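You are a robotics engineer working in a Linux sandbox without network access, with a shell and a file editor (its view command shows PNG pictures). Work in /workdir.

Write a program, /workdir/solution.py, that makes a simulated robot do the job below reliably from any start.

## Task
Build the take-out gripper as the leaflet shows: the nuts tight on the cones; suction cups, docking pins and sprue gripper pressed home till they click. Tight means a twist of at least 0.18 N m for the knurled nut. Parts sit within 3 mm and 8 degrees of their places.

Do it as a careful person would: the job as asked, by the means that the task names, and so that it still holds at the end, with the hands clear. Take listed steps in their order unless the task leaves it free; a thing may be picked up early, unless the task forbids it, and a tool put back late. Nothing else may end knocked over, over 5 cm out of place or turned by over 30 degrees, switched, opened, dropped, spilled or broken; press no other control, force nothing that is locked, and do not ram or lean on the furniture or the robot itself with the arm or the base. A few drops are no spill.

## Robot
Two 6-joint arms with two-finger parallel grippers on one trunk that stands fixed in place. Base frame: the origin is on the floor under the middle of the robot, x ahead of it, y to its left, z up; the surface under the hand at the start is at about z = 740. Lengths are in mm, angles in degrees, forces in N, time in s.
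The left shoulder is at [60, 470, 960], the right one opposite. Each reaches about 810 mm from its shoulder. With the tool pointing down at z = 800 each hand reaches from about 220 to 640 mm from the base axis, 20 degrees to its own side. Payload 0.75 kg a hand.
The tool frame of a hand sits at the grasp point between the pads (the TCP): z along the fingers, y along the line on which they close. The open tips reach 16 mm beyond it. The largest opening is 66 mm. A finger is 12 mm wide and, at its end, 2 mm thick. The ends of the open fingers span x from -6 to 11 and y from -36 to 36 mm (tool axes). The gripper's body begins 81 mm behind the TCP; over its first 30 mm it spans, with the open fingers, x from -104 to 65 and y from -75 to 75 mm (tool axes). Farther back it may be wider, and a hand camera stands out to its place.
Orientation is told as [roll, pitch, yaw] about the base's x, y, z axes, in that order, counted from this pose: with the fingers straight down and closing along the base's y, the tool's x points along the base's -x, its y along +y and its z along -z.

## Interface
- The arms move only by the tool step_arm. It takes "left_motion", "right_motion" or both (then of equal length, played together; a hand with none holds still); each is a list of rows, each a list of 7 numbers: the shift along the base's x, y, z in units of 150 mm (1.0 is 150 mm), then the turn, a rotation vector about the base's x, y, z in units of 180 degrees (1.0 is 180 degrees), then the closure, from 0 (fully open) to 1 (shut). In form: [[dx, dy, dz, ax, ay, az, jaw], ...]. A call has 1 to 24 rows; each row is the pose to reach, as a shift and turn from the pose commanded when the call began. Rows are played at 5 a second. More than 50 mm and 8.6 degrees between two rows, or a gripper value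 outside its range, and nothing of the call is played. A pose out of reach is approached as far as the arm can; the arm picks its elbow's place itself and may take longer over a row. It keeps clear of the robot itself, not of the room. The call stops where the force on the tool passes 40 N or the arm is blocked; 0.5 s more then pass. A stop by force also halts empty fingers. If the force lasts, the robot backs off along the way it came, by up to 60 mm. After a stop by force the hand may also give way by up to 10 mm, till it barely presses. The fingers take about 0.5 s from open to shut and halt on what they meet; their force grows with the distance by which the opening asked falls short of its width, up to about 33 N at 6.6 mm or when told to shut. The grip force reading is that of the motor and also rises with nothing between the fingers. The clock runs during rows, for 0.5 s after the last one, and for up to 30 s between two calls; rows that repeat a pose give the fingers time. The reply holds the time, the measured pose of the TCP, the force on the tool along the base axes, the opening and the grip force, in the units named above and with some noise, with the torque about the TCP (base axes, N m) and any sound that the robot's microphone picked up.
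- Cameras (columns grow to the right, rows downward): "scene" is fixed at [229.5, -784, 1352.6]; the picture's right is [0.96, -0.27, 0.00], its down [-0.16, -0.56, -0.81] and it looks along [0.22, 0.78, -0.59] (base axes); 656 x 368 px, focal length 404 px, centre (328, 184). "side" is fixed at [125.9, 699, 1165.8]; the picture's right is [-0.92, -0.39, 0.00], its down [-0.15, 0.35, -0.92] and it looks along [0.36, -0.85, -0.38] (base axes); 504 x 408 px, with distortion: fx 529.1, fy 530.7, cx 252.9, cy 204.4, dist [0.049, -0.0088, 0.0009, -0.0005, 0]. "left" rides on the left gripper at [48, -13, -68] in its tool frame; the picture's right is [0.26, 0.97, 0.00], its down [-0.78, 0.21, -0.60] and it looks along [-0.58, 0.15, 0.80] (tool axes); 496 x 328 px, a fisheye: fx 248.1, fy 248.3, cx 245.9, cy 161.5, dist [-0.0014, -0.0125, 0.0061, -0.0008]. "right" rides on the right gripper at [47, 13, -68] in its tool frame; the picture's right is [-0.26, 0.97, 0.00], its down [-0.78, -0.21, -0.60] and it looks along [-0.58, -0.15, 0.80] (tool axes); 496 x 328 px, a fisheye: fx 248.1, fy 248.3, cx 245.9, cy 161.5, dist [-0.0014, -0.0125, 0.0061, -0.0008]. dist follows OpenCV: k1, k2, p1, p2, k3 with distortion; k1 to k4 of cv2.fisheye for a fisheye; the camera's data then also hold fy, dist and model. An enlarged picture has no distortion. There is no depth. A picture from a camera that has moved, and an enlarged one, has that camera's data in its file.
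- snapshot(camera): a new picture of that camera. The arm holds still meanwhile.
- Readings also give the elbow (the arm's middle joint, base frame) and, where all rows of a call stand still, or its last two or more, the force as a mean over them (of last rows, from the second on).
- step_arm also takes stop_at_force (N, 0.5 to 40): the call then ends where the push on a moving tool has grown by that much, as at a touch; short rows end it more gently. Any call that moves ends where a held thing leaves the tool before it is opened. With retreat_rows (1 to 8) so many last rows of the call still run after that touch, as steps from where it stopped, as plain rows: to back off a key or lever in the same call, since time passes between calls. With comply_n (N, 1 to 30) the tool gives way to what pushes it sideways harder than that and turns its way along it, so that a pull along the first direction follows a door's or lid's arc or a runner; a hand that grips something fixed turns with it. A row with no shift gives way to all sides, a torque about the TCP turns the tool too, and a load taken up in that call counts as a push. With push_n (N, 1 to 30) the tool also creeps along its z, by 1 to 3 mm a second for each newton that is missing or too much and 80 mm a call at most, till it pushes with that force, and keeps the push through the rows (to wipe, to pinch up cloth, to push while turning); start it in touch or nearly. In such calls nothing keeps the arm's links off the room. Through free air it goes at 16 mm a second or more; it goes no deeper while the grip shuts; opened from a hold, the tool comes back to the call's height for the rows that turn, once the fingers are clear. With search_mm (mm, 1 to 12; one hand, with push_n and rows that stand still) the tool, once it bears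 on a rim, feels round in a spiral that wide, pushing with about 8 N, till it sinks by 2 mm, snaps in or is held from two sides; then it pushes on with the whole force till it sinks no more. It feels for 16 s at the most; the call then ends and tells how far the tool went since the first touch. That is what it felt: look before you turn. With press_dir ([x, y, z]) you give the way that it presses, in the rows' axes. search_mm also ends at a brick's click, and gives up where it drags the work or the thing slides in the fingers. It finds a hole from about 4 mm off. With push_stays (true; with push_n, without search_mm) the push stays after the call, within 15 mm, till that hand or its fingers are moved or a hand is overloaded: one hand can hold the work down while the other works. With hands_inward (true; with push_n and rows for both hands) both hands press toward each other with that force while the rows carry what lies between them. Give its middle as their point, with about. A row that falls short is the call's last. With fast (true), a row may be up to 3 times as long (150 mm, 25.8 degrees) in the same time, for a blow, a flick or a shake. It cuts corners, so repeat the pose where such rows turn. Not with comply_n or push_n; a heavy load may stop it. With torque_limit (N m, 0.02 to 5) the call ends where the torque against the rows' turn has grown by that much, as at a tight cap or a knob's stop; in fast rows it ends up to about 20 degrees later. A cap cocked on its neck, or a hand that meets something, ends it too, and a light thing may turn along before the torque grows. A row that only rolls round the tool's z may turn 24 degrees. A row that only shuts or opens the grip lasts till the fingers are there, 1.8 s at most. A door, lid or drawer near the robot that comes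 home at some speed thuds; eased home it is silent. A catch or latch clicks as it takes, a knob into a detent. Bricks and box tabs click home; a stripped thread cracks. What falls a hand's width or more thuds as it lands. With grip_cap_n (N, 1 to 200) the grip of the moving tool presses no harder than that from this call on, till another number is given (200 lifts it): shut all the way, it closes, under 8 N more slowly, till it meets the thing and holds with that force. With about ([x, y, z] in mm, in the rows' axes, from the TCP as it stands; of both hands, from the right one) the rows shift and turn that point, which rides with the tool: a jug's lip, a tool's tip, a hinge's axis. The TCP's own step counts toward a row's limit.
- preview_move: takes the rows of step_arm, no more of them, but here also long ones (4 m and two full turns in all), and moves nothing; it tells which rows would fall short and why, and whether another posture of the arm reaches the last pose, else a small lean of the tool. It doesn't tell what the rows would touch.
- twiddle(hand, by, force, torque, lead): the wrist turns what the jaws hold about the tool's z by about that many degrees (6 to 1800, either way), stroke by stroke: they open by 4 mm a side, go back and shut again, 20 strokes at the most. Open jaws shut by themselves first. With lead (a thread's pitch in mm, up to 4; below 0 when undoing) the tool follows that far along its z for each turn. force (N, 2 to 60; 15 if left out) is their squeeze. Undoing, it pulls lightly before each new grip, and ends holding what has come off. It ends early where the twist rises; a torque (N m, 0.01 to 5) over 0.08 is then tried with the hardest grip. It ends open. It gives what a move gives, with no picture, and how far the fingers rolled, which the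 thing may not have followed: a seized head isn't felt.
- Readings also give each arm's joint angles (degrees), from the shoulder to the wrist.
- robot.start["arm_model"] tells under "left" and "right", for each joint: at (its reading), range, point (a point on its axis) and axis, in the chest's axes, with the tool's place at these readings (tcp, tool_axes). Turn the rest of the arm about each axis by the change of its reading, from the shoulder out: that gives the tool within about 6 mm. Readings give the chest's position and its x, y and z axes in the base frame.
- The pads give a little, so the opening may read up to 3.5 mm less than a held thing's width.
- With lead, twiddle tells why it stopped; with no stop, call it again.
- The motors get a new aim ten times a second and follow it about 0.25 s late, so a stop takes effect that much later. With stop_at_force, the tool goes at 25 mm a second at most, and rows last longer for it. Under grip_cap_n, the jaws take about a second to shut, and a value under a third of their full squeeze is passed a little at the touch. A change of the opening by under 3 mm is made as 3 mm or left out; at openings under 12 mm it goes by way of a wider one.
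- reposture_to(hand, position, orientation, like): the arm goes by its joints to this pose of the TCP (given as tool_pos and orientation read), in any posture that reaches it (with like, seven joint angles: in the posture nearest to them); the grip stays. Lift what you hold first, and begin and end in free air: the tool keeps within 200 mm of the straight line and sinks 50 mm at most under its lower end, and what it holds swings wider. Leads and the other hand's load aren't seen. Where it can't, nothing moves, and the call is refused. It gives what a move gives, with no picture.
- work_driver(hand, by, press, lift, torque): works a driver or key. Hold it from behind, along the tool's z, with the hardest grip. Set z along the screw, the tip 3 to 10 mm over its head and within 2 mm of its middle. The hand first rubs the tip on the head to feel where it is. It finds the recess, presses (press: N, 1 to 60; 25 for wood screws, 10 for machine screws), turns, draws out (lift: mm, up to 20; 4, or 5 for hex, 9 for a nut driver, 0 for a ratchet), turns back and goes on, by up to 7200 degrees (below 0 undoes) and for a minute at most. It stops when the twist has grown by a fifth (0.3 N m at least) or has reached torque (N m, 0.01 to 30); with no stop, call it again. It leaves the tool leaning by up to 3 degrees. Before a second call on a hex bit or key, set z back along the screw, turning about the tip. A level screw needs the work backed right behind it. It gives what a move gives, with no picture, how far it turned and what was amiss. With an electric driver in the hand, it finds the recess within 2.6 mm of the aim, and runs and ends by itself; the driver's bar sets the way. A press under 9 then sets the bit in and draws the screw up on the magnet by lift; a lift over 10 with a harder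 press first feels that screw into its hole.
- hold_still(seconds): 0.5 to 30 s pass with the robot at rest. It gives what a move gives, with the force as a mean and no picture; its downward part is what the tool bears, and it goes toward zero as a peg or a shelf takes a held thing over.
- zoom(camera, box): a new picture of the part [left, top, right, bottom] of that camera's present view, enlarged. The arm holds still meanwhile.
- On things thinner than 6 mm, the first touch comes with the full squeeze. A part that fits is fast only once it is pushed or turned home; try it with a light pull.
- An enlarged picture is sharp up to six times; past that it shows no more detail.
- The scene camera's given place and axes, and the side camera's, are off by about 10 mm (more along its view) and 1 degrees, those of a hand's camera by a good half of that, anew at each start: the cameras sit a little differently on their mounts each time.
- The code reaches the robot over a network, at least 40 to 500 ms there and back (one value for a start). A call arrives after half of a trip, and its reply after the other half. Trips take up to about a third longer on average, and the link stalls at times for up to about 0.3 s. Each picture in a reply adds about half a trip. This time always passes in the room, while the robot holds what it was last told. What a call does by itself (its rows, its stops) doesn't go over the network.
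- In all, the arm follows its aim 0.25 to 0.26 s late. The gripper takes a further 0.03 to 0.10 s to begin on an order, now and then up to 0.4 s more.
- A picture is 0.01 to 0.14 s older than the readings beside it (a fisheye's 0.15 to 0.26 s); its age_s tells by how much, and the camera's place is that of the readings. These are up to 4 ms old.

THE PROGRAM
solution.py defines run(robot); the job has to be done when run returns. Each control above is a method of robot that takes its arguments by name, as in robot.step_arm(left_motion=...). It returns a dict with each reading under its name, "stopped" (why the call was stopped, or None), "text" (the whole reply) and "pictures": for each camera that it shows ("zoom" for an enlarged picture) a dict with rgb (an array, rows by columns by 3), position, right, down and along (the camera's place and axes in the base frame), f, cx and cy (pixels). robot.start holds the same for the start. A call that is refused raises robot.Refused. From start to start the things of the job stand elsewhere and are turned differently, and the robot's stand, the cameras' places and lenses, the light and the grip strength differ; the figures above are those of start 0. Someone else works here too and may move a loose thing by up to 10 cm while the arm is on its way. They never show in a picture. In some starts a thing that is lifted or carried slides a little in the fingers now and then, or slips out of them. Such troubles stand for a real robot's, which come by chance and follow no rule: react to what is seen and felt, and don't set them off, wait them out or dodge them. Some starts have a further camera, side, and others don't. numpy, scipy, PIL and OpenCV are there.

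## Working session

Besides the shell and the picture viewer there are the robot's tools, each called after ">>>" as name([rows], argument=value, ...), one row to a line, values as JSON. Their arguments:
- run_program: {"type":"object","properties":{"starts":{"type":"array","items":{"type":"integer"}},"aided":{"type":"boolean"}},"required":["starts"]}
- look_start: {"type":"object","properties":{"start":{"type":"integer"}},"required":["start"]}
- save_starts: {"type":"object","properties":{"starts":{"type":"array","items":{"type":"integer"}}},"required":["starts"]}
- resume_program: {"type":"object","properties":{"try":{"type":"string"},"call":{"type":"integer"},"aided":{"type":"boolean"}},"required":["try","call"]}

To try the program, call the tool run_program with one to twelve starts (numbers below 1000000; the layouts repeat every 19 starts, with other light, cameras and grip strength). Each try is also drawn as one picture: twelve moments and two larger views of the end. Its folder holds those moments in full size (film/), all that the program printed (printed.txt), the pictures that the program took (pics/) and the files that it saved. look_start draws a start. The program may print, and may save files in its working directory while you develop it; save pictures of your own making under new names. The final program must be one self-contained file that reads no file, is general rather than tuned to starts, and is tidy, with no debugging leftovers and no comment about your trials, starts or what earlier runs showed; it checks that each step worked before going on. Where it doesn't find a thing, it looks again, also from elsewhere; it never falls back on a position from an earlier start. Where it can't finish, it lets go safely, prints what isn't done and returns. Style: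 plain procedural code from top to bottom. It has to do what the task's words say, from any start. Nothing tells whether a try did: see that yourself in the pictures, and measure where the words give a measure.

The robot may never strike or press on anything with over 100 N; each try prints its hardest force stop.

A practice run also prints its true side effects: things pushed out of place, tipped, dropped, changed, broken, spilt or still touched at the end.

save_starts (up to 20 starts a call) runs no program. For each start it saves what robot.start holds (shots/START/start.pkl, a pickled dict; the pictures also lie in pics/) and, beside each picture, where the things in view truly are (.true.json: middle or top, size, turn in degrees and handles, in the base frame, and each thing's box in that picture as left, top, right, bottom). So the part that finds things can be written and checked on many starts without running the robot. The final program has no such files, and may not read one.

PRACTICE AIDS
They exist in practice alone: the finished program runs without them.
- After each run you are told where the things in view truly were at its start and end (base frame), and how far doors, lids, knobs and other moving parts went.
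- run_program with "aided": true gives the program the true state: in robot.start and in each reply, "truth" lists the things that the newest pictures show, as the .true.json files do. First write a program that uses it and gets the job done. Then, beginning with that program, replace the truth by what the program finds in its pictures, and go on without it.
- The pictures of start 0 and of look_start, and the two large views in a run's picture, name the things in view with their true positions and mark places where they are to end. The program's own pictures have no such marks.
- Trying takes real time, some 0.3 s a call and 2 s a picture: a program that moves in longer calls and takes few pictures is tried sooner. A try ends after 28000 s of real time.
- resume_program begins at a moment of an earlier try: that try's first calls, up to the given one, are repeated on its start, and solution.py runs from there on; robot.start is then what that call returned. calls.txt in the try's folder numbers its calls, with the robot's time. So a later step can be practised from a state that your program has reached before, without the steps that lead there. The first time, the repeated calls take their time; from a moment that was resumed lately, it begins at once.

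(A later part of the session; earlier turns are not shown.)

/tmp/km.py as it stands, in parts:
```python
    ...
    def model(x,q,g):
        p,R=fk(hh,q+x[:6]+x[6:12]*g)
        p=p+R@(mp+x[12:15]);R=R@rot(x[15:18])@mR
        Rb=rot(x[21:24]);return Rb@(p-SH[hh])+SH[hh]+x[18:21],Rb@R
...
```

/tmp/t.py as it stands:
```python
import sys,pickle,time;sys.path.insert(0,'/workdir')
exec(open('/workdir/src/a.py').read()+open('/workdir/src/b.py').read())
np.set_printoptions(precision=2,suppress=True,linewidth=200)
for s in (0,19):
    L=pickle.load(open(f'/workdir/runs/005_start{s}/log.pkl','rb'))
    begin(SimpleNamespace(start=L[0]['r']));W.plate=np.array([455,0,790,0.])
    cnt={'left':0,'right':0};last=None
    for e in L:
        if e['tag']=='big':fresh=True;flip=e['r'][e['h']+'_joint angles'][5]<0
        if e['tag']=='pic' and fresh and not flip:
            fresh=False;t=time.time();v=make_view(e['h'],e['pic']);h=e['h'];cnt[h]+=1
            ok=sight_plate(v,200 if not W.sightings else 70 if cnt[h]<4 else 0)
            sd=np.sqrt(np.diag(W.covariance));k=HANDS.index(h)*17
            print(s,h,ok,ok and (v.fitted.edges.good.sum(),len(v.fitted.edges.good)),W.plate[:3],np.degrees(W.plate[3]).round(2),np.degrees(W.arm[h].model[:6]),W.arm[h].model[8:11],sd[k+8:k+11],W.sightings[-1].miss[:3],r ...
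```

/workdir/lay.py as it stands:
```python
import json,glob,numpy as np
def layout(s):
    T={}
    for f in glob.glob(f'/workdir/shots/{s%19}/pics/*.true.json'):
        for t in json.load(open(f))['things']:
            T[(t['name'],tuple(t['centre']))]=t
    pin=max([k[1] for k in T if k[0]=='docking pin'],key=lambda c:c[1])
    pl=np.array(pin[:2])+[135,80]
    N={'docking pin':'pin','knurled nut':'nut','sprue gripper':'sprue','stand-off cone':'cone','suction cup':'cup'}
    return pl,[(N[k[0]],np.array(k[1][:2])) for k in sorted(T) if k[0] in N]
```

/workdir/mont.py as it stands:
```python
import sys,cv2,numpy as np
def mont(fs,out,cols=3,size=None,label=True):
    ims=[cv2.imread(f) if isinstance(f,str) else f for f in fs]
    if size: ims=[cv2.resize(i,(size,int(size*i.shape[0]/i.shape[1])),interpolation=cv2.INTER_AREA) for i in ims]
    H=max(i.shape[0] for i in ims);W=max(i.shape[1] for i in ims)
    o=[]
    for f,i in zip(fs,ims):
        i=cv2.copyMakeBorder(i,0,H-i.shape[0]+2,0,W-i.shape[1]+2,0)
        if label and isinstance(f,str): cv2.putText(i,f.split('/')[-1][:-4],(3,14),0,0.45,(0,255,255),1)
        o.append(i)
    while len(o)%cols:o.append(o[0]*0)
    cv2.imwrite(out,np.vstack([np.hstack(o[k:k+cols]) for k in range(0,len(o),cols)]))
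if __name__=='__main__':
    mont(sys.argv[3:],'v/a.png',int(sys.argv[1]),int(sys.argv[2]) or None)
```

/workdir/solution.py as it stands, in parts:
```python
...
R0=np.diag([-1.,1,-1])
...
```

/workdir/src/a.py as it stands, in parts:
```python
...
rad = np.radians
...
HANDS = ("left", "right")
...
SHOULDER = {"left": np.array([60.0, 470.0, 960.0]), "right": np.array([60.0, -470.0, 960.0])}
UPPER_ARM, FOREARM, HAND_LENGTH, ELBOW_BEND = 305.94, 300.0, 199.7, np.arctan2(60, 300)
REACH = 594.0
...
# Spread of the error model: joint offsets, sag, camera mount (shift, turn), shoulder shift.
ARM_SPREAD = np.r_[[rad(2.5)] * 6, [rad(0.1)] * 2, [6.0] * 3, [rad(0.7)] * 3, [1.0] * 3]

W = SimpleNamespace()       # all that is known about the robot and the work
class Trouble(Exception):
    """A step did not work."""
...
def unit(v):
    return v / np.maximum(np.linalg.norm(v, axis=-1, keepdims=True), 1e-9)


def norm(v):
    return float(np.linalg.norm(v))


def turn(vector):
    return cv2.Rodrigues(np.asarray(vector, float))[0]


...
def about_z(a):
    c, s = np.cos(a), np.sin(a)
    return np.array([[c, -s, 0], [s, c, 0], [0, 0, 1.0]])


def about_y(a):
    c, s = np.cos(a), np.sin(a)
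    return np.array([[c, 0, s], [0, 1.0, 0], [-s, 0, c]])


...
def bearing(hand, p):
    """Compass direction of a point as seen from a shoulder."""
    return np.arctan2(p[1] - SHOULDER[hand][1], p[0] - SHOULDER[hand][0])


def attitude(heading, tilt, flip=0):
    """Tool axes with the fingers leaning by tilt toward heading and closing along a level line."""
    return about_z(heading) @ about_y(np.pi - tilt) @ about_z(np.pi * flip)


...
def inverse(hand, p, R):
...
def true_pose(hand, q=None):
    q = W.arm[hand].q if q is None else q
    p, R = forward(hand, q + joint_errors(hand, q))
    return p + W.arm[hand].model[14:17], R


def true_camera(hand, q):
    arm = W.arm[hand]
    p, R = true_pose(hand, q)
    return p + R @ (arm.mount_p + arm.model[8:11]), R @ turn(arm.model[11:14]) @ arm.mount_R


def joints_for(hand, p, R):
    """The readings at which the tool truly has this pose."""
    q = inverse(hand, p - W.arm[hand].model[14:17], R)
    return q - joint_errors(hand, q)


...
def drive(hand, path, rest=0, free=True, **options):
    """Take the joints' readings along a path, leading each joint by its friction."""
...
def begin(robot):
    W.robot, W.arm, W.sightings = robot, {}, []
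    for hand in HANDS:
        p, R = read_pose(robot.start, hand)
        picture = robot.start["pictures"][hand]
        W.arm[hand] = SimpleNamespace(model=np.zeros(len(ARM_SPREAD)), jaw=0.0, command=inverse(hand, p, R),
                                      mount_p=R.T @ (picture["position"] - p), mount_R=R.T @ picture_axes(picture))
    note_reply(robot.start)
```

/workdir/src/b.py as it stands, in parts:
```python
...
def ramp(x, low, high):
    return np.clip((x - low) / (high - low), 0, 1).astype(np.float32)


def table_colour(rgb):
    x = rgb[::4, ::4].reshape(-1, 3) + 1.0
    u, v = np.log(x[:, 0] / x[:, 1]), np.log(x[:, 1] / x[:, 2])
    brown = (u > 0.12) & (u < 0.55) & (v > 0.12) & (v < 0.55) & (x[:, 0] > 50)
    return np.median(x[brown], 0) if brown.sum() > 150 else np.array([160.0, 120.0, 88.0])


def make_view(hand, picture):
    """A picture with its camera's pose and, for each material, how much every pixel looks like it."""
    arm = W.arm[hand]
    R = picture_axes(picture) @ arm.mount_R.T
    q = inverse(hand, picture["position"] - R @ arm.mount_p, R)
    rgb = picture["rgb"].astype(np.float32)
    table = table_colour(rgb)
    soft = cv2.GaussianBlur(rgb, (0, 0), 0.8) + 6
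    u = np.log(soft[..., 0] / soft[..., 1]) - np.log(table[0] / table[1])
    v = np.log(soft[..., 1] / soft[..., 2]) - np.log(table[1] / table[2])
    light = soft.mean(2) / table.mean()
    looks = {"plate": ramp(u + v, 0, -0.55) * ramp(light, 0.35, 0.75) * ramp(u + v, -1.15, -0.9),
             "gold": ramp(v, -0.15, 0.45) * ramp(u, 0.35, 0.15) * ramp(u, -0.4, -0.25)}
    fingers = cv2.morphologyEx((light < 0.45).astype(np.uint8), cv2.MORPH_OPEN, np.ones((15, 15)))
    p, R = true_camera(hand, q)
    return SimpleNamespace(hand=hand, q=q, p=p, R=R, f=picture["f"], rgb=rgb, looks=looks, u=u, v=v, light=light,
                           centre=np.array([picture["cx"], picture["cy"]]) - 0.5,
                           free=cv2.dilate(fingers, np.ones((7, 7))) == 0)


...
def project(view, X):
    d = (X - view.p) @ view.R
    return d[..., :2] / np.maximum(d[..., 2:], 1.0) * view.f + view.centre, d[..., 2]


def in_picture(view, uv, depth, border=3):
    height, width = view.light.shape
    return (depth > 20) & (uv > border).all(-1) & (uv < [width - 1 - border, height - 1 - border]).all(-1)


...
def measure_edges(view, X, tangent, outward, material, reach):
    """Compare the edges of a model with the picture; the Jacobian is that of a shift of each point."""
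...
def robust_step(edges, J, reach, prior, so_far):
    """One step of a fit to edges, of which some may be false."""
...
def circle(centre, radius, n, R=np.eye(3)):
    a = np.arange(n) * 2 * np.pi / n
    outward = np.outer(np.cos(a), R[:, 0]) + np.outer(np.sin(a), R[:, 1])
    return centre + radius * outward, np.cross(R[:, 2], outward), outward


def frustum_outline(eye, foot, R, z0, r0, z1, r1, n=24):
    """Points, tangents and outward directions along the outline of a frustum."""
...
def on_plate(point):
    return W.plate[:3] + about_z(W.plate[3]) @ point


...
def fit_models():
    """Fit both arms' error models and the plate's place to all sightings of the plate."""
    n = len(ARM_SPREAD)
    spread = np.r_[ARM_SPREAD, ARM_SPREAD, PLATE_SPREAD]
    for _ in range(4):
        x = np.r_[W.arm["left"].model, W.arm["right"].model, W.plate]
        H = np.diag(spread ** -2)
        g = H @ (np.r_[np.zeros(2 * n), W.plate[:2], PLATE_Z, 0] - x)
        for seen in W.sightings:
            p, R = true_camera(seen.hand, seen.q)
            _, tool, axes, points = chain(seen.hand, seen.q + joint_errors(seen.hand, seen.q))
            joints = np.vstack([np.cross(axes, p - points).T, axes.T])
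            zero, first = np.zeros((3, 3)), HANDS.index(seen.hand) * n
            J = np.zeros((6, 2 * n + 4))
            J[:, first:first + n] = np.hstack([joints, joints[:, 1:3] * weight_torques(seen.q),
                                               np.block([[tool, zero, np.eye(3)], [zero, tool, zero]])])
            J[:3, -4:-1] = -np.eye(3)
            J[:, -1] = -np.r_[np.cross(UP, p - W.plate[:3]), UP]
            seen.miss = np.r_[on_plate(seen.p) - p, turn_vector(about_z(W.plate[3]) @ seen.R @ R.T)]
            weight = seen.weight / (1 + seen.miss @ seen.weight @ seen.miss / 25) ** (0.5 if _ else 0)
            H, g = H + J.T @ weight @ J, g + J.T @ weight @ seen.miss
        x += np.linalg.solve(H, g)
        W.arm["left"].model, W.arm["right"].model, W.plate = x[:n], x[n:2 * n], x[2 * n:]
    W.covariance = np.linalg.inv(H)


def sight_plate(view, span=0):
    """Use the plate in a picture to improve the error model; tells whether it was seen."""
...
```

```bash
cd /workdir; sed -i 's/    for _ in range(4):\n        x = np.r_/XX/' src/b.py; python3 - <<'E'
s=open('/workdir/src/b.py').read()
s=s.replace("    for _ in range(4):\n        x = np.r_","    for sweep in range(4):\n        x = np.r_").replace("(0.5 if _ else 0)","(0.5 if sweep else 0)")
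open('/workdir/src/b.py','w').write(s)
E
python3 /tmp/t.py
```

```text
0 right True (np.int64(252), 281) [462.81 -50.34 790.03] 1.77 [-0.69  0.02 -0.14  1.98 -0.38  0.67] [-0.   -0.01  0.23] [5.99 5.99 5.66] [ 0.03 -0.01  0.01] 0.35
0 right True (np.int64(250), 298) [453.84 -54.21 790.08] 0.81 [-0.31 -0.24  0.15  2.48 -0.23  1.85] [ 7.77 -0.39  2.13] [2.39 5.98 2.61] [ 0.03 -0.06 -0.09] 0.35
0 right True (np.int64(209), 240) [452.99 -54.34 790.09] 0.73 [-0.28 -0.19  0.36  2.55 -0.25  1.93] [ 7.83 -0.38  2.1 ] [1.98 5.98 2.33] [ 0.05 -0.03 -0.01] 0.3
0 right True (np.int64(195), 234) [452.25 -53.88 789.65] 0.71 [-0.28 -0.21  0.36  2.57 -0.7   1.96] [8.98 0.32 1.57] [0.82 1.08 1.12] [0.07 0.05 0.21] 0.06
0 right True (np.int64(226), 246) [452.85 -53.37 789.64] 0.7 [-0.27 -0.05  0.07  2.58 -0.6   1.98] [9.19 0.35 1.02] [0.68 0.82 0.8 ] [-0.08  0.13 -0.25] 0.05
0 right True (np.int64(237), 260) [453.17 -52.77 789.69] 0.65 [-0.25  0.19 -0.02  2.6  -0.59  2.03] [8.86 0.4  0.98] [0.56 0.79 0.74] [ 0.4  -0.23  0.19] 0.05
0 right True (np.int64(195), 225) [452.72 -52.99 789.92] 0.62 [-0.24  0.02  0.1   2.6  -0.62  2.06] [9.02 0.48 1.09] [0.4  0.74 0.69] [-0.25 -0.26 -0.29] 0.05
0 right True (np.int64(250), 296) [452.45 -52.98 789.96] 0.59 [-0.23  0.02  0.19  2.62 -0.63  2.08] [9.1  0.56 1.15] [0.31 0.71 0.62] [ 0.18 -0.12  0.15] 0.06
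0 right True (np.int64(225), 264) [452.25 -53.07 789.98] 0.59 [-0.23 -0.07  0.2   2.63 -0.63  2.08] [9.2  0.6  1.26] [0.27 0.7  0.59] [0.15 0.04 0.2 ] 0.06
0 right True (np.int64(223), 257) [452.09 -53.13 790.03] 0.58 [-0.23 -0.2   0.24  2.64 -0.63  2.09] [9.22 0.64 1.27] [0.26 0.69 0.55] [ 0.39  0.06 -0.2 ] 0.06
0 right True (np.int64(118), 132) [451.98 -53.21 790.13] 0.58 [-0.23 -0.31  0.22  2.65 -0.64  2.09] [9.22 0.65 1.25] [0.25 0.69 0.52] [ 0.33 -0.39  0.13] 0.06
0 right True (np.int64(255), 290) [452.06 -53.08 789.99] 0.57 [-0.22 -0.27  0.2   2.64 -0.64  2.1 ] [9.22 0.65 1.25] [0.24 0.69 0.52] [0.8  0.11 0.62] 0.06
0 right True (np.int64(264), 298) [452.34 -52.87 789.84] 0.58 [-0.23 -0.15  0.11  2.64 -0.61  2.09] [9.22 0.63 1.22] [0.24 0.69 0.51] [-0.19 -0.09  0.73] 0.07
0 left True (np.int64(212), 239) [459.98 -60.29 789.86] -0.48 [ 1.68 -0.19  0.86 -2.08  0.88  0.11] [ 1.32  1.31 -0.44] [5.63 5.65 5.64] [0.09 0.07 0.02] 0.31
0 left True (np.int64(288), 329) [454.25 -54.87 789.9 ] 0.32 [ 1.25 -0.56  1.03 -2.2   1.2  -1.01] [8.51 2.9  2.14] [2.47 4.52 2.36] [-0.05 -0.01 -0.15] 0.32
0 left True (np.int64(275), 318) [453.79 -54.54 789.99] 0.38 [ 1.16 -0.49  1.01 -2.44  1.29 -1.05] [9.01 4.05 2.11] [1.95 4.18 1.88] [ 0.04  0.01 -0.  ] 0.33
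0 left True (np.int64(254), 307) [453.24 -54.9  790.42] 0.44 [ 1.52 -0.55  0.67 -2.44  1.77 -0.85] [ 8.71 -0.23  1.46] [0.91 1.12 0.96] [0.18 0.14 0.22] 0.08
0 left True (np.int64(210), 222) [453.35 -55.78 790.44] 0.42 [ 1.39 -0.56  0.61 -2.54  1.78 -0.88] [8.22 0.27 1.24] [0.74 0.91 0.91] [-0.39 -0.01 -0.72] 0.08
0 left True (np.int64(205), 222) [452.85 -55.61 790.61] 0.49 [ 1.38 -0.74  0.73 -2.52  1.77 -0.95] [ 8.49 -0.14  1.64] [0.48 0.74 0.76] [-0.39 -0.08 -0.05] 0.08
0 left True (np.int64(295), 327) [452.68 -55.59 790.79] 0.51 [ 1.34 -0.8   0.85 -2.51  1.72 -1.  ] [8.49 0.03 1.75] [0.31 0.7  0.64] [-0.43 -0.08 -0.07] 0.08
0 left True (np.int64(278), 312) [452.66 -55.57 790.84] 0.51 [ 1.34 -0.87  0.83 -2.52  1.74 -0.99] [8.56 0.01 1.8 ] [0.26 0.69 0.59] [ 0.03 -0.11  0.04] 0.08
0 left True (np.int64(266), 299) [452.79 -55.76 790.8 ] 0.49 [ 1.33 -0.56  0.74 -2.51  1.75 -0.98] [8.51 0.04 1.73] [0.25 0.68 0.53] [-0.32  0.19  0.16] 0.09
0 left True (np.int64(66), 66) [452.76 -55.91 790.84] 0.49 [ 1.31 -0.47  0.61 -2.5   1.77 -1.02] [ 8.52 -0.01  1.67] [0.24 0.68 0.5 ] [ 2.19  0.46 -0.71] 0.09
0 left True (np.int64(199), 227) [453.07 -56.36 790.59] 0.46 [ 1.29 -0.31  0.5  -2.48  1.81 -1.02] [ 8.51 -0.01  1.53] [0.24 0.68 0.49] [ 0.59 -2.27  1.83] 0.09
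0 left True (np.int64(249), 330) [452.84 -56.14 790.6 ] 0.49 [ 1.3  -0.41  0.56 -2.52  1.79 -1.02] [ 8.53 -0.03  1.52] [0.23 0.68 0.49] [ 0.95 -0.22  0.25] 0.09
19 right True (np.int64(244), 276) [450.64 -51.58 790.1 ] 1.57 [-0.61  0.3  -0.3   2.48 -1.11  0.56] [ 0.01 -0.05  0.88] [5.99 5.99 5.66] [ 0.01 -0.03 -0.01] 0.22
19 right True (np.int64(232), 288) [449.43 -48.66 790.08] 0.66 [-0.26  0.09 -0.27  2.5  -1.06  1.73] [-1.07 -0.12  2.62] [2.35 5.98 2.63] [ 0.2  -0.25  0.01] 0.29
19 right True (np.int64(184), 212) [449.53 -48.75 790.03] 0.59 [-0.23  0.01 -0.18  2.45 -1.08  1.84] [-1.26 -0.21  2.57] [1.96 5.97 2.29] [-0.12  0.1   0.03] 0.28
19 right True (np.int64(180), 210) [453.78 -54.93 790.08] 0.54 [-0.21 -0.26  0.31  2.54 -0.73  1.79] [-2.93 -7.81  3.67] [0.81 1.06 1.25] [-0.03  0.13  0.33] 0.04
19 right True (np.int64(207), 236) [453.66 -54.75 790.32] 0.6 [-0.23 -0.32  0.11  2.54 -0.56  1.74] [-2.75 -7.38  3.29] [0.65 0.72 0.82] [0.04 0.12 0.02] 0.05
19 right True (np.int64(236), 268) [453.93 -54.1  790.31] 0.56 [-0.22 -0.05  0.03  2.57 -0.57  1.77] [-3.07 -7.22  3.26] [0.52 0.69 0.76] [0.47 0.36 0.04] 0.05
19 right True (np.int64(186), 211) [453.29 -54.54 790.54] 0.54 [-0.21 -0.31  0.2   2.58 -0.59  1.79] [-2.84 -7.19  3.35] [0.37 0.61 0.7 ] [ 0.08 -0.21 -0.19] 0.06
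19 right True (np.int64(240), 280) [453.32 -54.5  790.58] 0.54 [-0.21 -0.28  0.2   2.58 -0.59  1.8 ] [-2.87 -7.19  3.32] [0.27 0.57 0.64] [-0.06 -0.12  0.04] 0.06
19 right True (np.int64(226), 269) [453.09 -54.58 790.44] 0.53 [-0.21 -0.34  0.23  2.6  -0.61  1.8 ] [-2.79 -7.13  3.43] [0.22 0.56 0.6 ] [ 0.31 -0.03  0.13] 0.06
19 right True (np.int64(242), 275) [452.83 -54.75 790.37] 0.53 [-0.21 -0.46  0.31  2.61 -0.62  1.8 ] [-2.7  -7.07  3.48] [0.2  0.55 0.56] [ 0.47  0.49 -0.21] 0.06
19 right True (np.int64(113), 121) [452.76 -54.81 790.42] 0.53 [-0.21 -0.5   0.31  2.62 -0.63  1.79] [-2.7  -7.07  3.48] [0.19 0.55 0.53] [ 1.13 -1.5   0.31] 0.06
19 right True (np.int64(224), 261) [453.05 -54.46 790.08] 0.52 [-0.2  -0.26  0.2   2.61 -0.63  1.81] [-2.74 -7.08  3.43] [0.18 0.55 0.52] [1.24 0.36 0.21] 0.06
19 right True (np.int64(264), 321) [452.97 -54.54 790.04] 0.51 [-0.2  -0.29  0.24  2.61 -0.65  1.82] [-2.76 -7.08  3.45] [0.18 0.54 0.52] [-0.01  0.27  0.28] 0.07
19 left True (np.int64(194), 236) [458.36 -59.69 789.98] -0.24 [ 1.34 -0.34  0.51 -2.66  1.63 -1.41] [-0.09  0.08 -1.31] [5.64 5.64 5.64] [0.11 0.02 0.1 ] 0.31
19 left True (np.int64(293), 331) [454.64 -56.13 790.01] 0.28 [ 1.06 -0.36  0.69 -2.48  1.54 -2.15] [ 4.98  0.45 -2.22] [2.52 4.56 2.34] [-0.08  0.05 -0.17] 0.33
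19 left True (np.int64(279), 319) [454.45 -56.   790.06] 0.31 [ 1.06 -0.27  0.6  -2.54  1.61 -2.14] [ 5.44  0.69 -2.2 ] [1.96 4.23 1.88] [ 0.1   0.07 -0.02] 0.33
19 left True (np.int64(264), 306) [453.67 -56.07 790.41] 0.4 [ 1.42 -0.34  0.32 -2.52  1.78 -2.  ] [ 5.91 -3.57 -3.1 ] [0.95 1.12 0.98] [0.34 0.13 0.49] 0.07
```

```bash
cd /workdir; cat > /tmp/t.py <<'E'
import sys,pickle,time,json;sys.path.insert(0,'/workdir')
exec(open('/workdir/src/a.py').read()+open('/workdir/src/b.py').read())
np.set_printoptions(precision=2,suppress=True,linewidth=200)
D={}
for s in range(19):
    r=pickle.load(open(f'/workdir/shots/{s}/start.pkl','rb'));begin(SimpleNamespace(start=r))
    for h in HANDS:
        v=make_view(h,r['pictures'][h]);T=json.load(open(f'/workdir/shots/{s}/pics/000_{h}.true.json'))['things']
        if s<6:print(s,h,table_colour(v.rgb))
        for t in T:
            if 'box' not in t or t['name']=='leaflet':continue
            l,tp,rr,b=t['box'];cx,cy=(l+rr)//2,(tp+b)//2
            if not(8<cx<488 and 8<cy<320) or not v.free[cy,cx] and t['name']!='sprue gripper':continue
            k=3;sl=np.s_[cy-k:cy+k+1,cx-k:cx+k+1]
            D.setdefault(t['name'],[]).append(np.column_stack([v.u[sl].ravel(),v.v[sl].ravel(),v.light[sl].ravel()]))
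for k,x in D.items():
    n=len(x);x=np.vstack(x);print(k,n);print(np.percentile(x,[5,15,30,50,70,85,95],axis=0).T)
E
python3 /tmp/t.py; ls runs/005_start19/pics | head -60 | tr '\n' ' '
```

```text
0 left [146. 117.  89.]
0 right [184. 152. 117.]
1 left [145. 120.  92.]
1 right [155. 121.  92.]
2 left [135. 109.  78.]
2 right [167. 131.  91.]
3 left [201. 161. 117.]
3 right [158. 128.  95.]
4 left [151. 115.  84.]
4 right [134. 110.  84.]
5 left [184. 151. 120.]
5 right [181. 148. 117.]
stand-off cone 96
[[-0.22 -0.21 -0.2  -0.19 -0.18 -0.17 -0.15]
 [-0.3  -0.29 -0.27 -0.26 -0.25 -0.24 -0.22]
 [ 0.62  0.98  1.23  1.38  1.51  1.63  1.75]]
knurled nut 106
[[ 0.53  0.68  0.75  0.81  0.92  1.07  1.32]
 [-0.23 -0.21 -0.2  -0.17 -0.14 -0.08  0.02]
 [ 0.2   0.28  0.4   0.55  0.66  0.74  0.89]]
suction cup 105
[[-1.02 -0.97 -0.93 -0.88 -0.82 -0.76 -0.46]
 [-0.82 -0.8  -0.78 -0.76 -0.74 -0.71 -0.59]
 [ 0.61  0.7   0.75  0.81  0.88  0.94  1.02]]
docking pin 49
[[0.02 0.05 0.08 0.12 0.17 0.2  0.22]
 [0.33 0.43 0.49 0.56 0.65 0.74 0.82]
 [0.42 0.46 0.5  0.56 0.61 0.66 0.8 ]]
sprue gripper 23
[[-1.13 -1.06 -1.01 -0.92 -0.77 -0.56 -0.31]
 [-0.05  0.1   0.19  0.26  0.32  0.36  0.4 ]
 [ 0.39  0.42  0.46  0.49  0.52  0.57  0.62]]
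000_left.json 000_left.png 000_right.json 000_right.png 000_scene.json 000_scene.png 000_side.json 000_side.png 001_zoom.json 001_zoom.png 002_zoom.json 002_zoom.png 003_zoom.json 003_zoom.png 004_zoom.json 004_zoom.png 005_zoom.json 005_zoom.png 006_zoom.json 006_zoom.png 010_zoom.json 010_zoom.png 011_zoom.json 011_zoom.png 014_zoom.json 014_zoom.png 015_zoom.json 015_zoom.png 017_zoom.json 017_zoom.png 018_zoom.json 018_zoom.png 021_zoom.json 021_zoom.png 023_zoom.json 023_zoom.png 025_zoom.json 025_zoom.png 027_zoom.json 027_zoom.png 030_zoom.json 030_zoom.png 057_zoom.json 057_zoom.png 059_zoom.json 059_zoom.png 061_zoom.json 061_zoom.png 063_zoom.json 063_zoom.png 066_zoom.json 066_zoom.png 068_zoom.json 068_zoom.png 096_zoom.json 096_zoom.png 098_zoom.json 098_zoom.png 101_zoom.json 101_zoom.png 
```

```bash
cd /workdir; P=runs/005_start19/pics; python3 mont.py 3 420 $P/001_zoom.png $P/002_zoom.png $P/003_zoom.png $P/004_zoom.png $P/005_zoom.png $P/006_zoom.png $P/017_zoom.png $P/057_zoom.png $P/101_zoom.png
```

```text
(no output)
```

View /workdir/v/a.png

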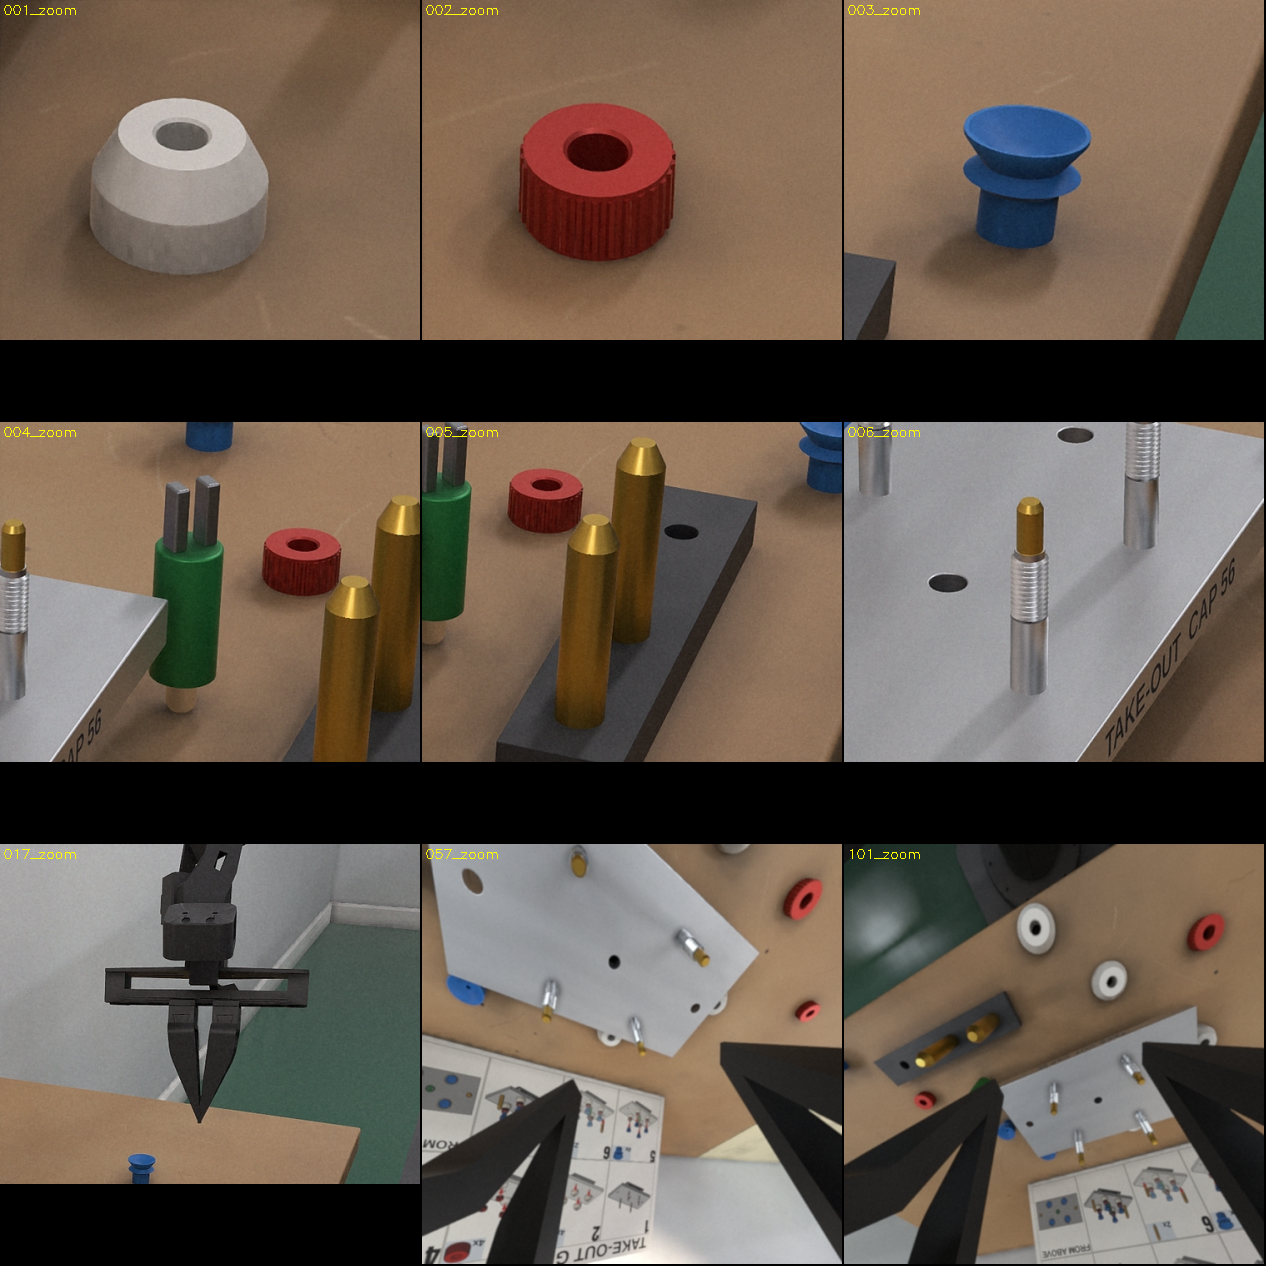

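```bash
cd /workdir; python3 - <<'E'
s=open('/workdir/src/b.py').read()
s=s.replace('''             "gold": ramp(v, -0.15, 0.45) * ramp(u, 0.35, 0.15) * ramp(u, -0.4, -0.25)}
    fingers = cv2.morphologyEx((light < 0.45).astype(np.uint8), cv2.MORPH_OPEN, np.ones((15, 15)))
''','''             "gold": ramp(v, -0.15, 0.45) * ramp(u, 0.35, 0.15) * ramp(u, -0.4, -0.25),
             "white": ramp(u + v, -0.05, -0.4) * ramp(light, 0.4, 0.75) * ramp(u + v, -1.0, -0.75),
             "red": ramp(u, 0.1, 0.6) * ramp(v, 0.35, 0.15),
             "blue": ramp(u, -0.3, -0.75) * ramp(v, -0.35, -0.6),
             "green": ramp(u, -0.3, -0.75) * ramp(v, -0.2, 0.05)}
    black = (light < 0.45) & (np.abs(u + 0.22) < 0.25) & (np.abs(v + 0.25) < 0.25)
    fingers = cv2.morphologyEx(black.astype(np.uint8), cv2.MORPH_OPEN, np.ones((13, 13)))
''')
s+='''
# ---------------------------------------------------------------- the parts in pictures

# Outlines as (height, radius) from the foot up.
SHAPES = {"cone": [(0, 17), (10, 17), (22, 12)],
          "nut": [(0, 13), (14, 13)],
          "cup": [(0, 9), (13, 9), (13.01, 13), (17.5, 7.5), (26, 14)],
          "sprue": [(12, 11), (58, 11)],
          "pin": [(13, 8), (73, 8), (83, 4)]}
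MATERIAL = {"cone": "white", "nut": "red", "cup": "blue", "sprue": "green", "pin": "gold"}


def part_outline(kind, eye, foot, R):
    shape = SHAPES[kind]
    pieces = [frustum_outline(eye, foot, R, *a, *b, 48) for a, b in zip(shape, shape[1:]) if b[0] - a[0] > 0.1]
    X, tangent, outward = [np.vstack(x) for x in zip(*pieces)]
    beside = (X + 0.4 * outward - foot) @ R
    ray = beside[:, None] + unit((X - eye) @ R)[:, None] * np.arange(-40, 40.1, 0.7)[None, :, None]
    radius = np.interp(ray[..., 2], *zip(*shape), left=0, right=0)
    clear = (np.hypot(ray[..., 0], ray[..., 1]) >= radius).all(1)
    return X[clear], tangent[clear], outward[clear], np.array([MATERIAL[kind]] * clear.sum())


def fit_part(view, kind, foot, R, frame, spread, reach):
    """Fit a part's pose to its outline; spread tells how far it may shift and turn along the frame's axes."""
    x, prior = np.zeros(6), np.diag(np.asarray(spread, float) ** -2)
    middle = np.array([0, 0, (SHAPES[kind][0][0] + SHAPES[kind][-1][0]) / 2])
    fit = SimpleNamespace(foot=foot, R=R)
    reach *= view.f / norm(foot + R @ middle - view.p)
    for reach in np.geomspace(max(reach, 4), 2.5, 6):
        edges = measure_edges(view, *part_outline(kind, view.p, fit.foot, fit.R), reach)
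        if edges is None:
            return None
        lever = edges.X - fit.foot - fit.R @ middle
        x += robust_step(edges, np.hstack([edges.J @ frame, np.cross(lever, edges.J) @ frame]), reach, prior, x)
        fit.R = turn(frame @ x[3:]) @ R
        fit.foot = foot + R @ middle + frame @ x[:3] - fit.R @ middle
    fit.edges, fit.share = edges, edges.good.sum() / len(part_outline(kind, view.p, fit.foot, fit.R)[0])
    fit.spread = np.sqrt(np.diag(np.linalg.inv(edges.information + prior)))
    return fit

'''
open('/workdir/src/b.py','w').write(s)
E
cat >> src/dev.py <<'E'
def drawfit(view, edges, k=1, im=None):
    if im is None: im = cv2.resize(view.rgb[..., ::-1].astype(np.uint8), None, fx=k, fy=k, interpolation=cv2.INTER_CUBIC)
    for uv, i in zip(edges.uv, edges.good): cv2.circle(im, tuple(((uv + .5) * k - .5).round().astype(int)), 1, (0, 255, 0) if i else (255, 0, 255), -1)
    return im
E
cat > lib.py <<'E'
import sys,os;sys.path.insert(0,'/workdir')
for _p in ('a','b','c','d','e','dev'):
    _f=f'/workdir/src/{_p}.py'
    if os.path.exists(_f): exec(compile(open(_f).read(),_f,'exec'))
from lay import layout
from mont import mont
E
cat > /tmp/t.py <<'E'
exec(open('/workdir/lib.py').read())
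ARM_SPREAD[-3:]=4
L=pickle.load(open(f'/workdir/runs/005_start19/log.pkl','rb'))
begin(SimpleNamespace(start=L[0]['r']));W.plate=np.array([455,0,790,0.])
cnt={'left':0,'right':0};V=[]
for e in L:
    if e['tag']=='big':fresh=True;flip=e['r'][e['h']+'_joint angles'][5]<0
    if e['tag']=='pic' and fresh and not flip:
        fresh=False;v=make_view(e['h'],e['pic']);h=e['h'];cnt[h]+=1
        if sight_plate(v,200 if not W.sightings else 70 if cnt[h]<4 else 0):V.append(v)
print(W.plate,W.arm['left'].model[-3:],W.arm['right'].model[-3:])
pl,P=layout(0);P+=[('pin',pl+[-135,-140.])]
res={}
for v in V:
    v.p,v.R=true_camera(v.hand,v.q)
    for k,xy in P:
        foot=np.r_[xy,745 if k=='pin' else 740.]
        uv,z=project(v,foot+[0,0,15])
        if not in_picture(v,uv,z,15):continue
        t=time.time();f=fit_part(v,k,foot,np.eye(3),np.eye(3),[10,10,.01,1e-4,1e-4,1e-4],9)
        if f and f.share>.6:res.setdefault((k,tuple(xy)),[]).append(np.r_[f.foot[:2]-xy,f.share])
for k,x in res.items():x=np.array(x);print(k,len(x),x.mean(0),x.std(0))
print(time.time()-t)
E
python3 /tmp/t.py
```

```text
[453.76 -57.41 790.05   0.01] [ 0.16  1.84 -0.07] [-0.16 -1.84 -0.12]
('nut', (np.float64(338.0), np.float64(92.0))) 10 [-2.41  2.13  0.96] [0.27 0.19 0.09]
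('sprue', (np.float64(388.0), np.float64(-202.0))) 8 [-1.17  0.36  0.73] [1.73 3.09 0.11]
('cone', (np.float64(339.0), np.float64(-5.0))) 6 [-3.08  2.55  0.69] [0.9  0.93 0.06]
('cup', (np.float64(474.0), np.float64(-216.0))) 5 [0.   1.87 0.73] [0.39 0.34 0.07]
('nut', (np.float64(394.0), np.float64(240.0))) 6 [-3.1   2.29  0.9 ] [0.24 0.55 0.1 ]
('nut', (np.float64(489.0), np.float64(278.0))) 3 [-3.25  3.53  0.81] [0.26 0.15 0.11]
('pin', (np.float64(320.0), np.float64(-200.0))) 12 [-0.37  1.36  0.92] [0.43 0.15 0.14]
('pin', (np.float64(320.0), np.float64(-140.0))) 8 [-0.92  1.45  0.91] [0.55 0.49 0.1 ]
('nut', (np.float64(377.0), np.float64(-307.0))) 4 [0.27 1.61 0.99] [0.42 0.19 0.01]
('cup', (np.float64(284.0), np.float64(-378.0))) 2 [-0.08  0.82  0.95] [0.4  0.32 0.01]
('cone', (np.float64(544.0), np.float64(-21.0))) 2 [-1.22  3.33  0.64] [0.02 1.46 0.01]
('cone', (np.float64(269.0), np.float64(-59.0))) 2 [-3.37  2.5   0.69] [0.67 0.5  0.05]
('cup', (np.float64(441.0), np.float64(-408.0))) 4 [1.26 1.98 0.79] [0.19 0.59 0.07]
('cup', (np.float64(547.0), np.float64(-176.0))) 1 [-0.33  3.79  0.94] [0. 0. 0.]
('cone', (np.float64(447.0), np.float64(83.0))) 1 [-0.46  3.49  0.85] [0. 0. 0.]
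0.02918219566345215
```

```bash
cd /workdir; sed -i 's/\[rad(0.7)\] \* 3, \[1.0\] \* 3\]/[rad(0.7)] * 3, [3.0] * 3]/' src/a.py; cat > src/c.py <<'E'
# ---------------------------------------------------------------- room for the hand

# Radius and height of the cylinder that encloses each kind of part.
BULK = {"cone": (17.0, 22.0), "nut": (13.3, 14.0), "cup": (14.0, 26.0), "sprue": (11.0, 81.0), "pin": (8.0, 83.0)}
RACK_OFFSET, RACK_HALF = np.array([-135.0, -140.0, -40.0]), np.array([22.0, 82.0, 10.0])
LEAFLET_HALF_WIDTH, LEAFLET_LENGTH, LEAFLET_LEAN = 215.0, 290.0, rad(27)
FINGERTIP = 16.0


def box_points(low, high, pitch):
    axes = [np.linspace(a, b, int((b - a) / pitch) + 2) for a, b in zip(low, high)]
    points = np.stack(np.meshgrid(*axes), -1).reshape(-1, 3)
    return points[((points == low) | (points == high)).any(1)]


def finger_points():
    """Points on one finger, with y counted outward from its pad."""
    points = []
    for s in (0, 3, 7, 12, 17, 23, 30, 37, 45, 53, 61, 69, 78, 88):
        half = 5.5 + 0.326 * min(s, 69)
        for y in (0.08 * s, min(2 + 0.44 * s, 27)):
            points += [(x, y, FINGERTIP - s) for x in np.linspace(-half, half, int(half / 4.5) + 2)]
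    return np.array(points)


FINGER = finger_points()
HAND_BODY = np.vstack([box_points((-20, -77, -112), (20, 77, -81), 16),
                       box_points((-40, -35, -200), (40, 35, -112), 25),
                       [(x, y, z) for y in (-22, -11, 0, 11, 22) for x, z in
                        ((61, -71), (71, -81), (49, -78), (35, -83), (65, -110), (-102, -94), (-83, -104),
                         (-64, -112), (-111, -117), (-45, -112), (-100, -140))]])


def hand_points(opening):
    finger = FINGER + [0, opening / 2, 0]
    return np.vstack([finger, finger * [1, -1, 1], HAND_BODY])


def part_points(kind, foot, R):
    radius, height = BULK[kind]
    return np.vstack([circle(foot + z * R[:, 2], radius, 10, R)[0] for z in (0, height / 2, height)])


def box_distance(points, centre, R, half):
    d = np.abs((points - centre) @ R) - half
    return np.linalg.norm(np.maximum(d, 0), axis=-1) + np.minimum(d.max(-1), 0)


def posts(skip=()):
    """Upright cylinders on the table and the plate: x, y, radius, top."""
    found = [(*on_plate(stud)[:2], 5.0, W.plate[2] + STUD_HEIGHT) for stud in STUDS]
    for part in W.parts:
        if not any(part is other for other in skip):
            radius, height = BULK[part.kind]
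            if part.kind == "cone":
                found += [(*part.foot[:2], 17.0, part.foot[2] + 13), (*part.foot[:2], 14.0, part.foot[2] + height)]
            else:
                found.append((*part.foot[:2], radius, part.foot[2] + height))
    return np.array(found)


def clearance(points, skip=(), table=0.0):
    """The least distance from each set of points to anything on the table; table is added to the table's own."""
    level = about_z(W.plate[3])
    d = points[..., 2] - TABLE_Z + table
    d = np.minimum(d, box_distance(points, on_plate(np.array([0, 0, -25.0])), level, np.r_[PLATE_HALF, 25.0]))
    d = np.minimum(d, box_distance(points, on_plate(RACK_OFFSET), level, RACK_HALF))
    lean = about_z(W.leaflet[2]) @ about_y(LEAFLET_LEAN)
    half = np.array([40.0, LEAFLET_HALF_WIDTH, LEAFLET_LENGTH / 2])
    d = np.minimum(d, box_distance(points, np.r_[W.leaflet[:2], TABLE_Z] + lean @ (half * [1, 0, 1]), lean, half))
    d = d.min(-1)
    low, high = points.reshape(-1, 3).min(0), points.reshape(-1, 3).max(0)
    for x, y, radius, top in posts(skip):
        if low[0] - 50 < x < high[0] + 50 and low[1] - 50 < y < high[1] + 50 and low[2] - 30 < top:
            side, above = np.hypot(points[..., 0] - x, points[..., 1] - y) - radius, points[..., 2] - top
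            gap = np.hypot(np.maximum(side, 0), np.maximum(above, 0)) + np.minimum(np.maximum(side, above), 0)
            d = np.minimum(d, gap.min(-1))
    return d


def placed(points, poses):
    return np.array([p + points @ R.T for p, R in poses])


def moving_points(hand):
    """The hand as it is now, with what it holds."""
    arm = W.arm[hand]
    points = hand_points(arm.gap)
    if arm.held:
        points = np.vstack([points, part_points(arm.held.kind, arm.held_foot, arm.held_R)])
    return points


def within_reach(hand, p, R, margin=6.0):
    """The position drawn toward the shoulder as far as the arm needs."""
    w = p - HAND_LENGTH * R[:, 2] - SHOULDER[hand]
    room = np.sqrt(max((REACH - margin) ** 2 - w[2] ** 2, 1.0))
    return p - np.r_[unit(w[:2]), 0] * max(0.0, np.hypot(w[0], w[1]) - room)


def travel(hand, p, R, rest=1):
    """Go from one free pose to another, over whatever stands between."""
    arm = W.arm[hand]
    points, skip, (p0, R0) = moving_points(hand), [arm.held], true_pose(hand)
    goal = joints_for(hand, p, R)
    ends = clearance(placed(points, [(p0, R0), (p, R)]), skip)
    best = None
    for height in (0, 860, 900, 940, 990, 1050):
        stops = [joints_for(hand, within_reach(hand, np.r_[a[:2], height], axes), axes)
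                 for a, axes in ((p0, R0), (p, R)) if a[2] < height - 5]
        path = stops + [goal]
        poses = [true_pose(hand, a + (b - a) * t) for a, b in zip([arm.q] + stops, path)
                 for t in np.linspace(0, 1, int(np.abs(b - a).max() / rad(3)) + 2)]
        away = np.array([[norm(x - p0), norm(x - p)] for x, _ in poses])
        wanted = np.minimum((ends - 2 + 0.15 * away).min(1), 22.0)
        spare = (clearance(placed(points, poses), skip) - wanted).min()
        if best is None or spare > best[0]:
            best = spare, path
        if spare >= 0:
            break
    if drive(hand, best[1], rest=rest)["stopped"]:
        raise Trouble(f"the {hand} hand was stopped on its way: {W.reply['stopped']}")


def park(hand):
    p = np.array([300.0, np.sign(SHOULDER[hand][1]) * 500, 960.0])
    if norm(true_pose(hand)[0] - p) > 40:
        travel(hand, p, attitude(bearing(hand, p), rad(10)), rest=0)


def use(hand):
    """Get the other arm out of the way."""
    park(HANDS[1 - HANDS.index(hand)])


def viewpoint(hand, target, swing, tilt, flip, distance):
    """A tool pose whose camera has the target a little above its fingers."""
    R = attitude(bearing(hand, target) + swing, tilt, flip)
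    arm = W.arm[hand]
    sight = R @ arm.mount_R @ unit(np.array([0.0, -0.25, 1.0]))
    return within_reach(hand, target - distance * sight - R @ arm.mount_p, R), R

E
python3 - <<'E'
s=open('/workdir/src/a.py').read()
s=s.replace("W.robot, W.arm, W.sightings = robot, {}, []","W.robot, W.arm, W.sightings, W.parts = robot, {}, [], []")
s=s.replace("jaw=0.0, command=inverse(hand, p, R),","jaw=0.0, command=inverse(hand, p, R), held=None,")
open('/workdir/src/a.py','w').write(s)
E
cat > /tmp/t.py <<'E'
exec(open('/workdir/lib.py').read())
import json
print(len(hand_points(60)))
for s in range(19):
    pl,P=layout(s)
    for f in ('scene',):
        for t in json.load(open(f'/workdir/shots/{s}/pics/000_{f}.true.json'))['things']:
            if t['name']=='leaflet':print(s,np.array(t['centre'])-np.r_[pl,740],t['size'],t['yaw'],t['tilt'],t['foot_top_z'])
E
python3 /tmp/t.py
```

```text
551
0 [283.   0. 133.] [420.0, 193.0, 265.0] -91.0 0 [740.0, 1005.0]
2 [274.  83. 133.] [420.0, 193.0, 265.0] -88.0 0 [740.0, 1005.0]
6 [286. -43. 133.] [420.0, 193.0, 265.0] -95.0 0 [740.0, 1005.0]
10 [284.  56. 133.] [420.0, 193.0, 265.0] -82.0 0 [740.0, 1005.0]
12 [258. -98. 133.] [420.0, 193.0, 265.0] -91.0 0 [740.0, 1005.0]
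14 [284.  21. 133.] [420.0, 193.0, 265.0] -90.0 0 [740.0, 1005.0]
17 [263. -14. 133.] [420.0, 193.0, 265.0] -90.0 0 [740.0, 1005.0]
```

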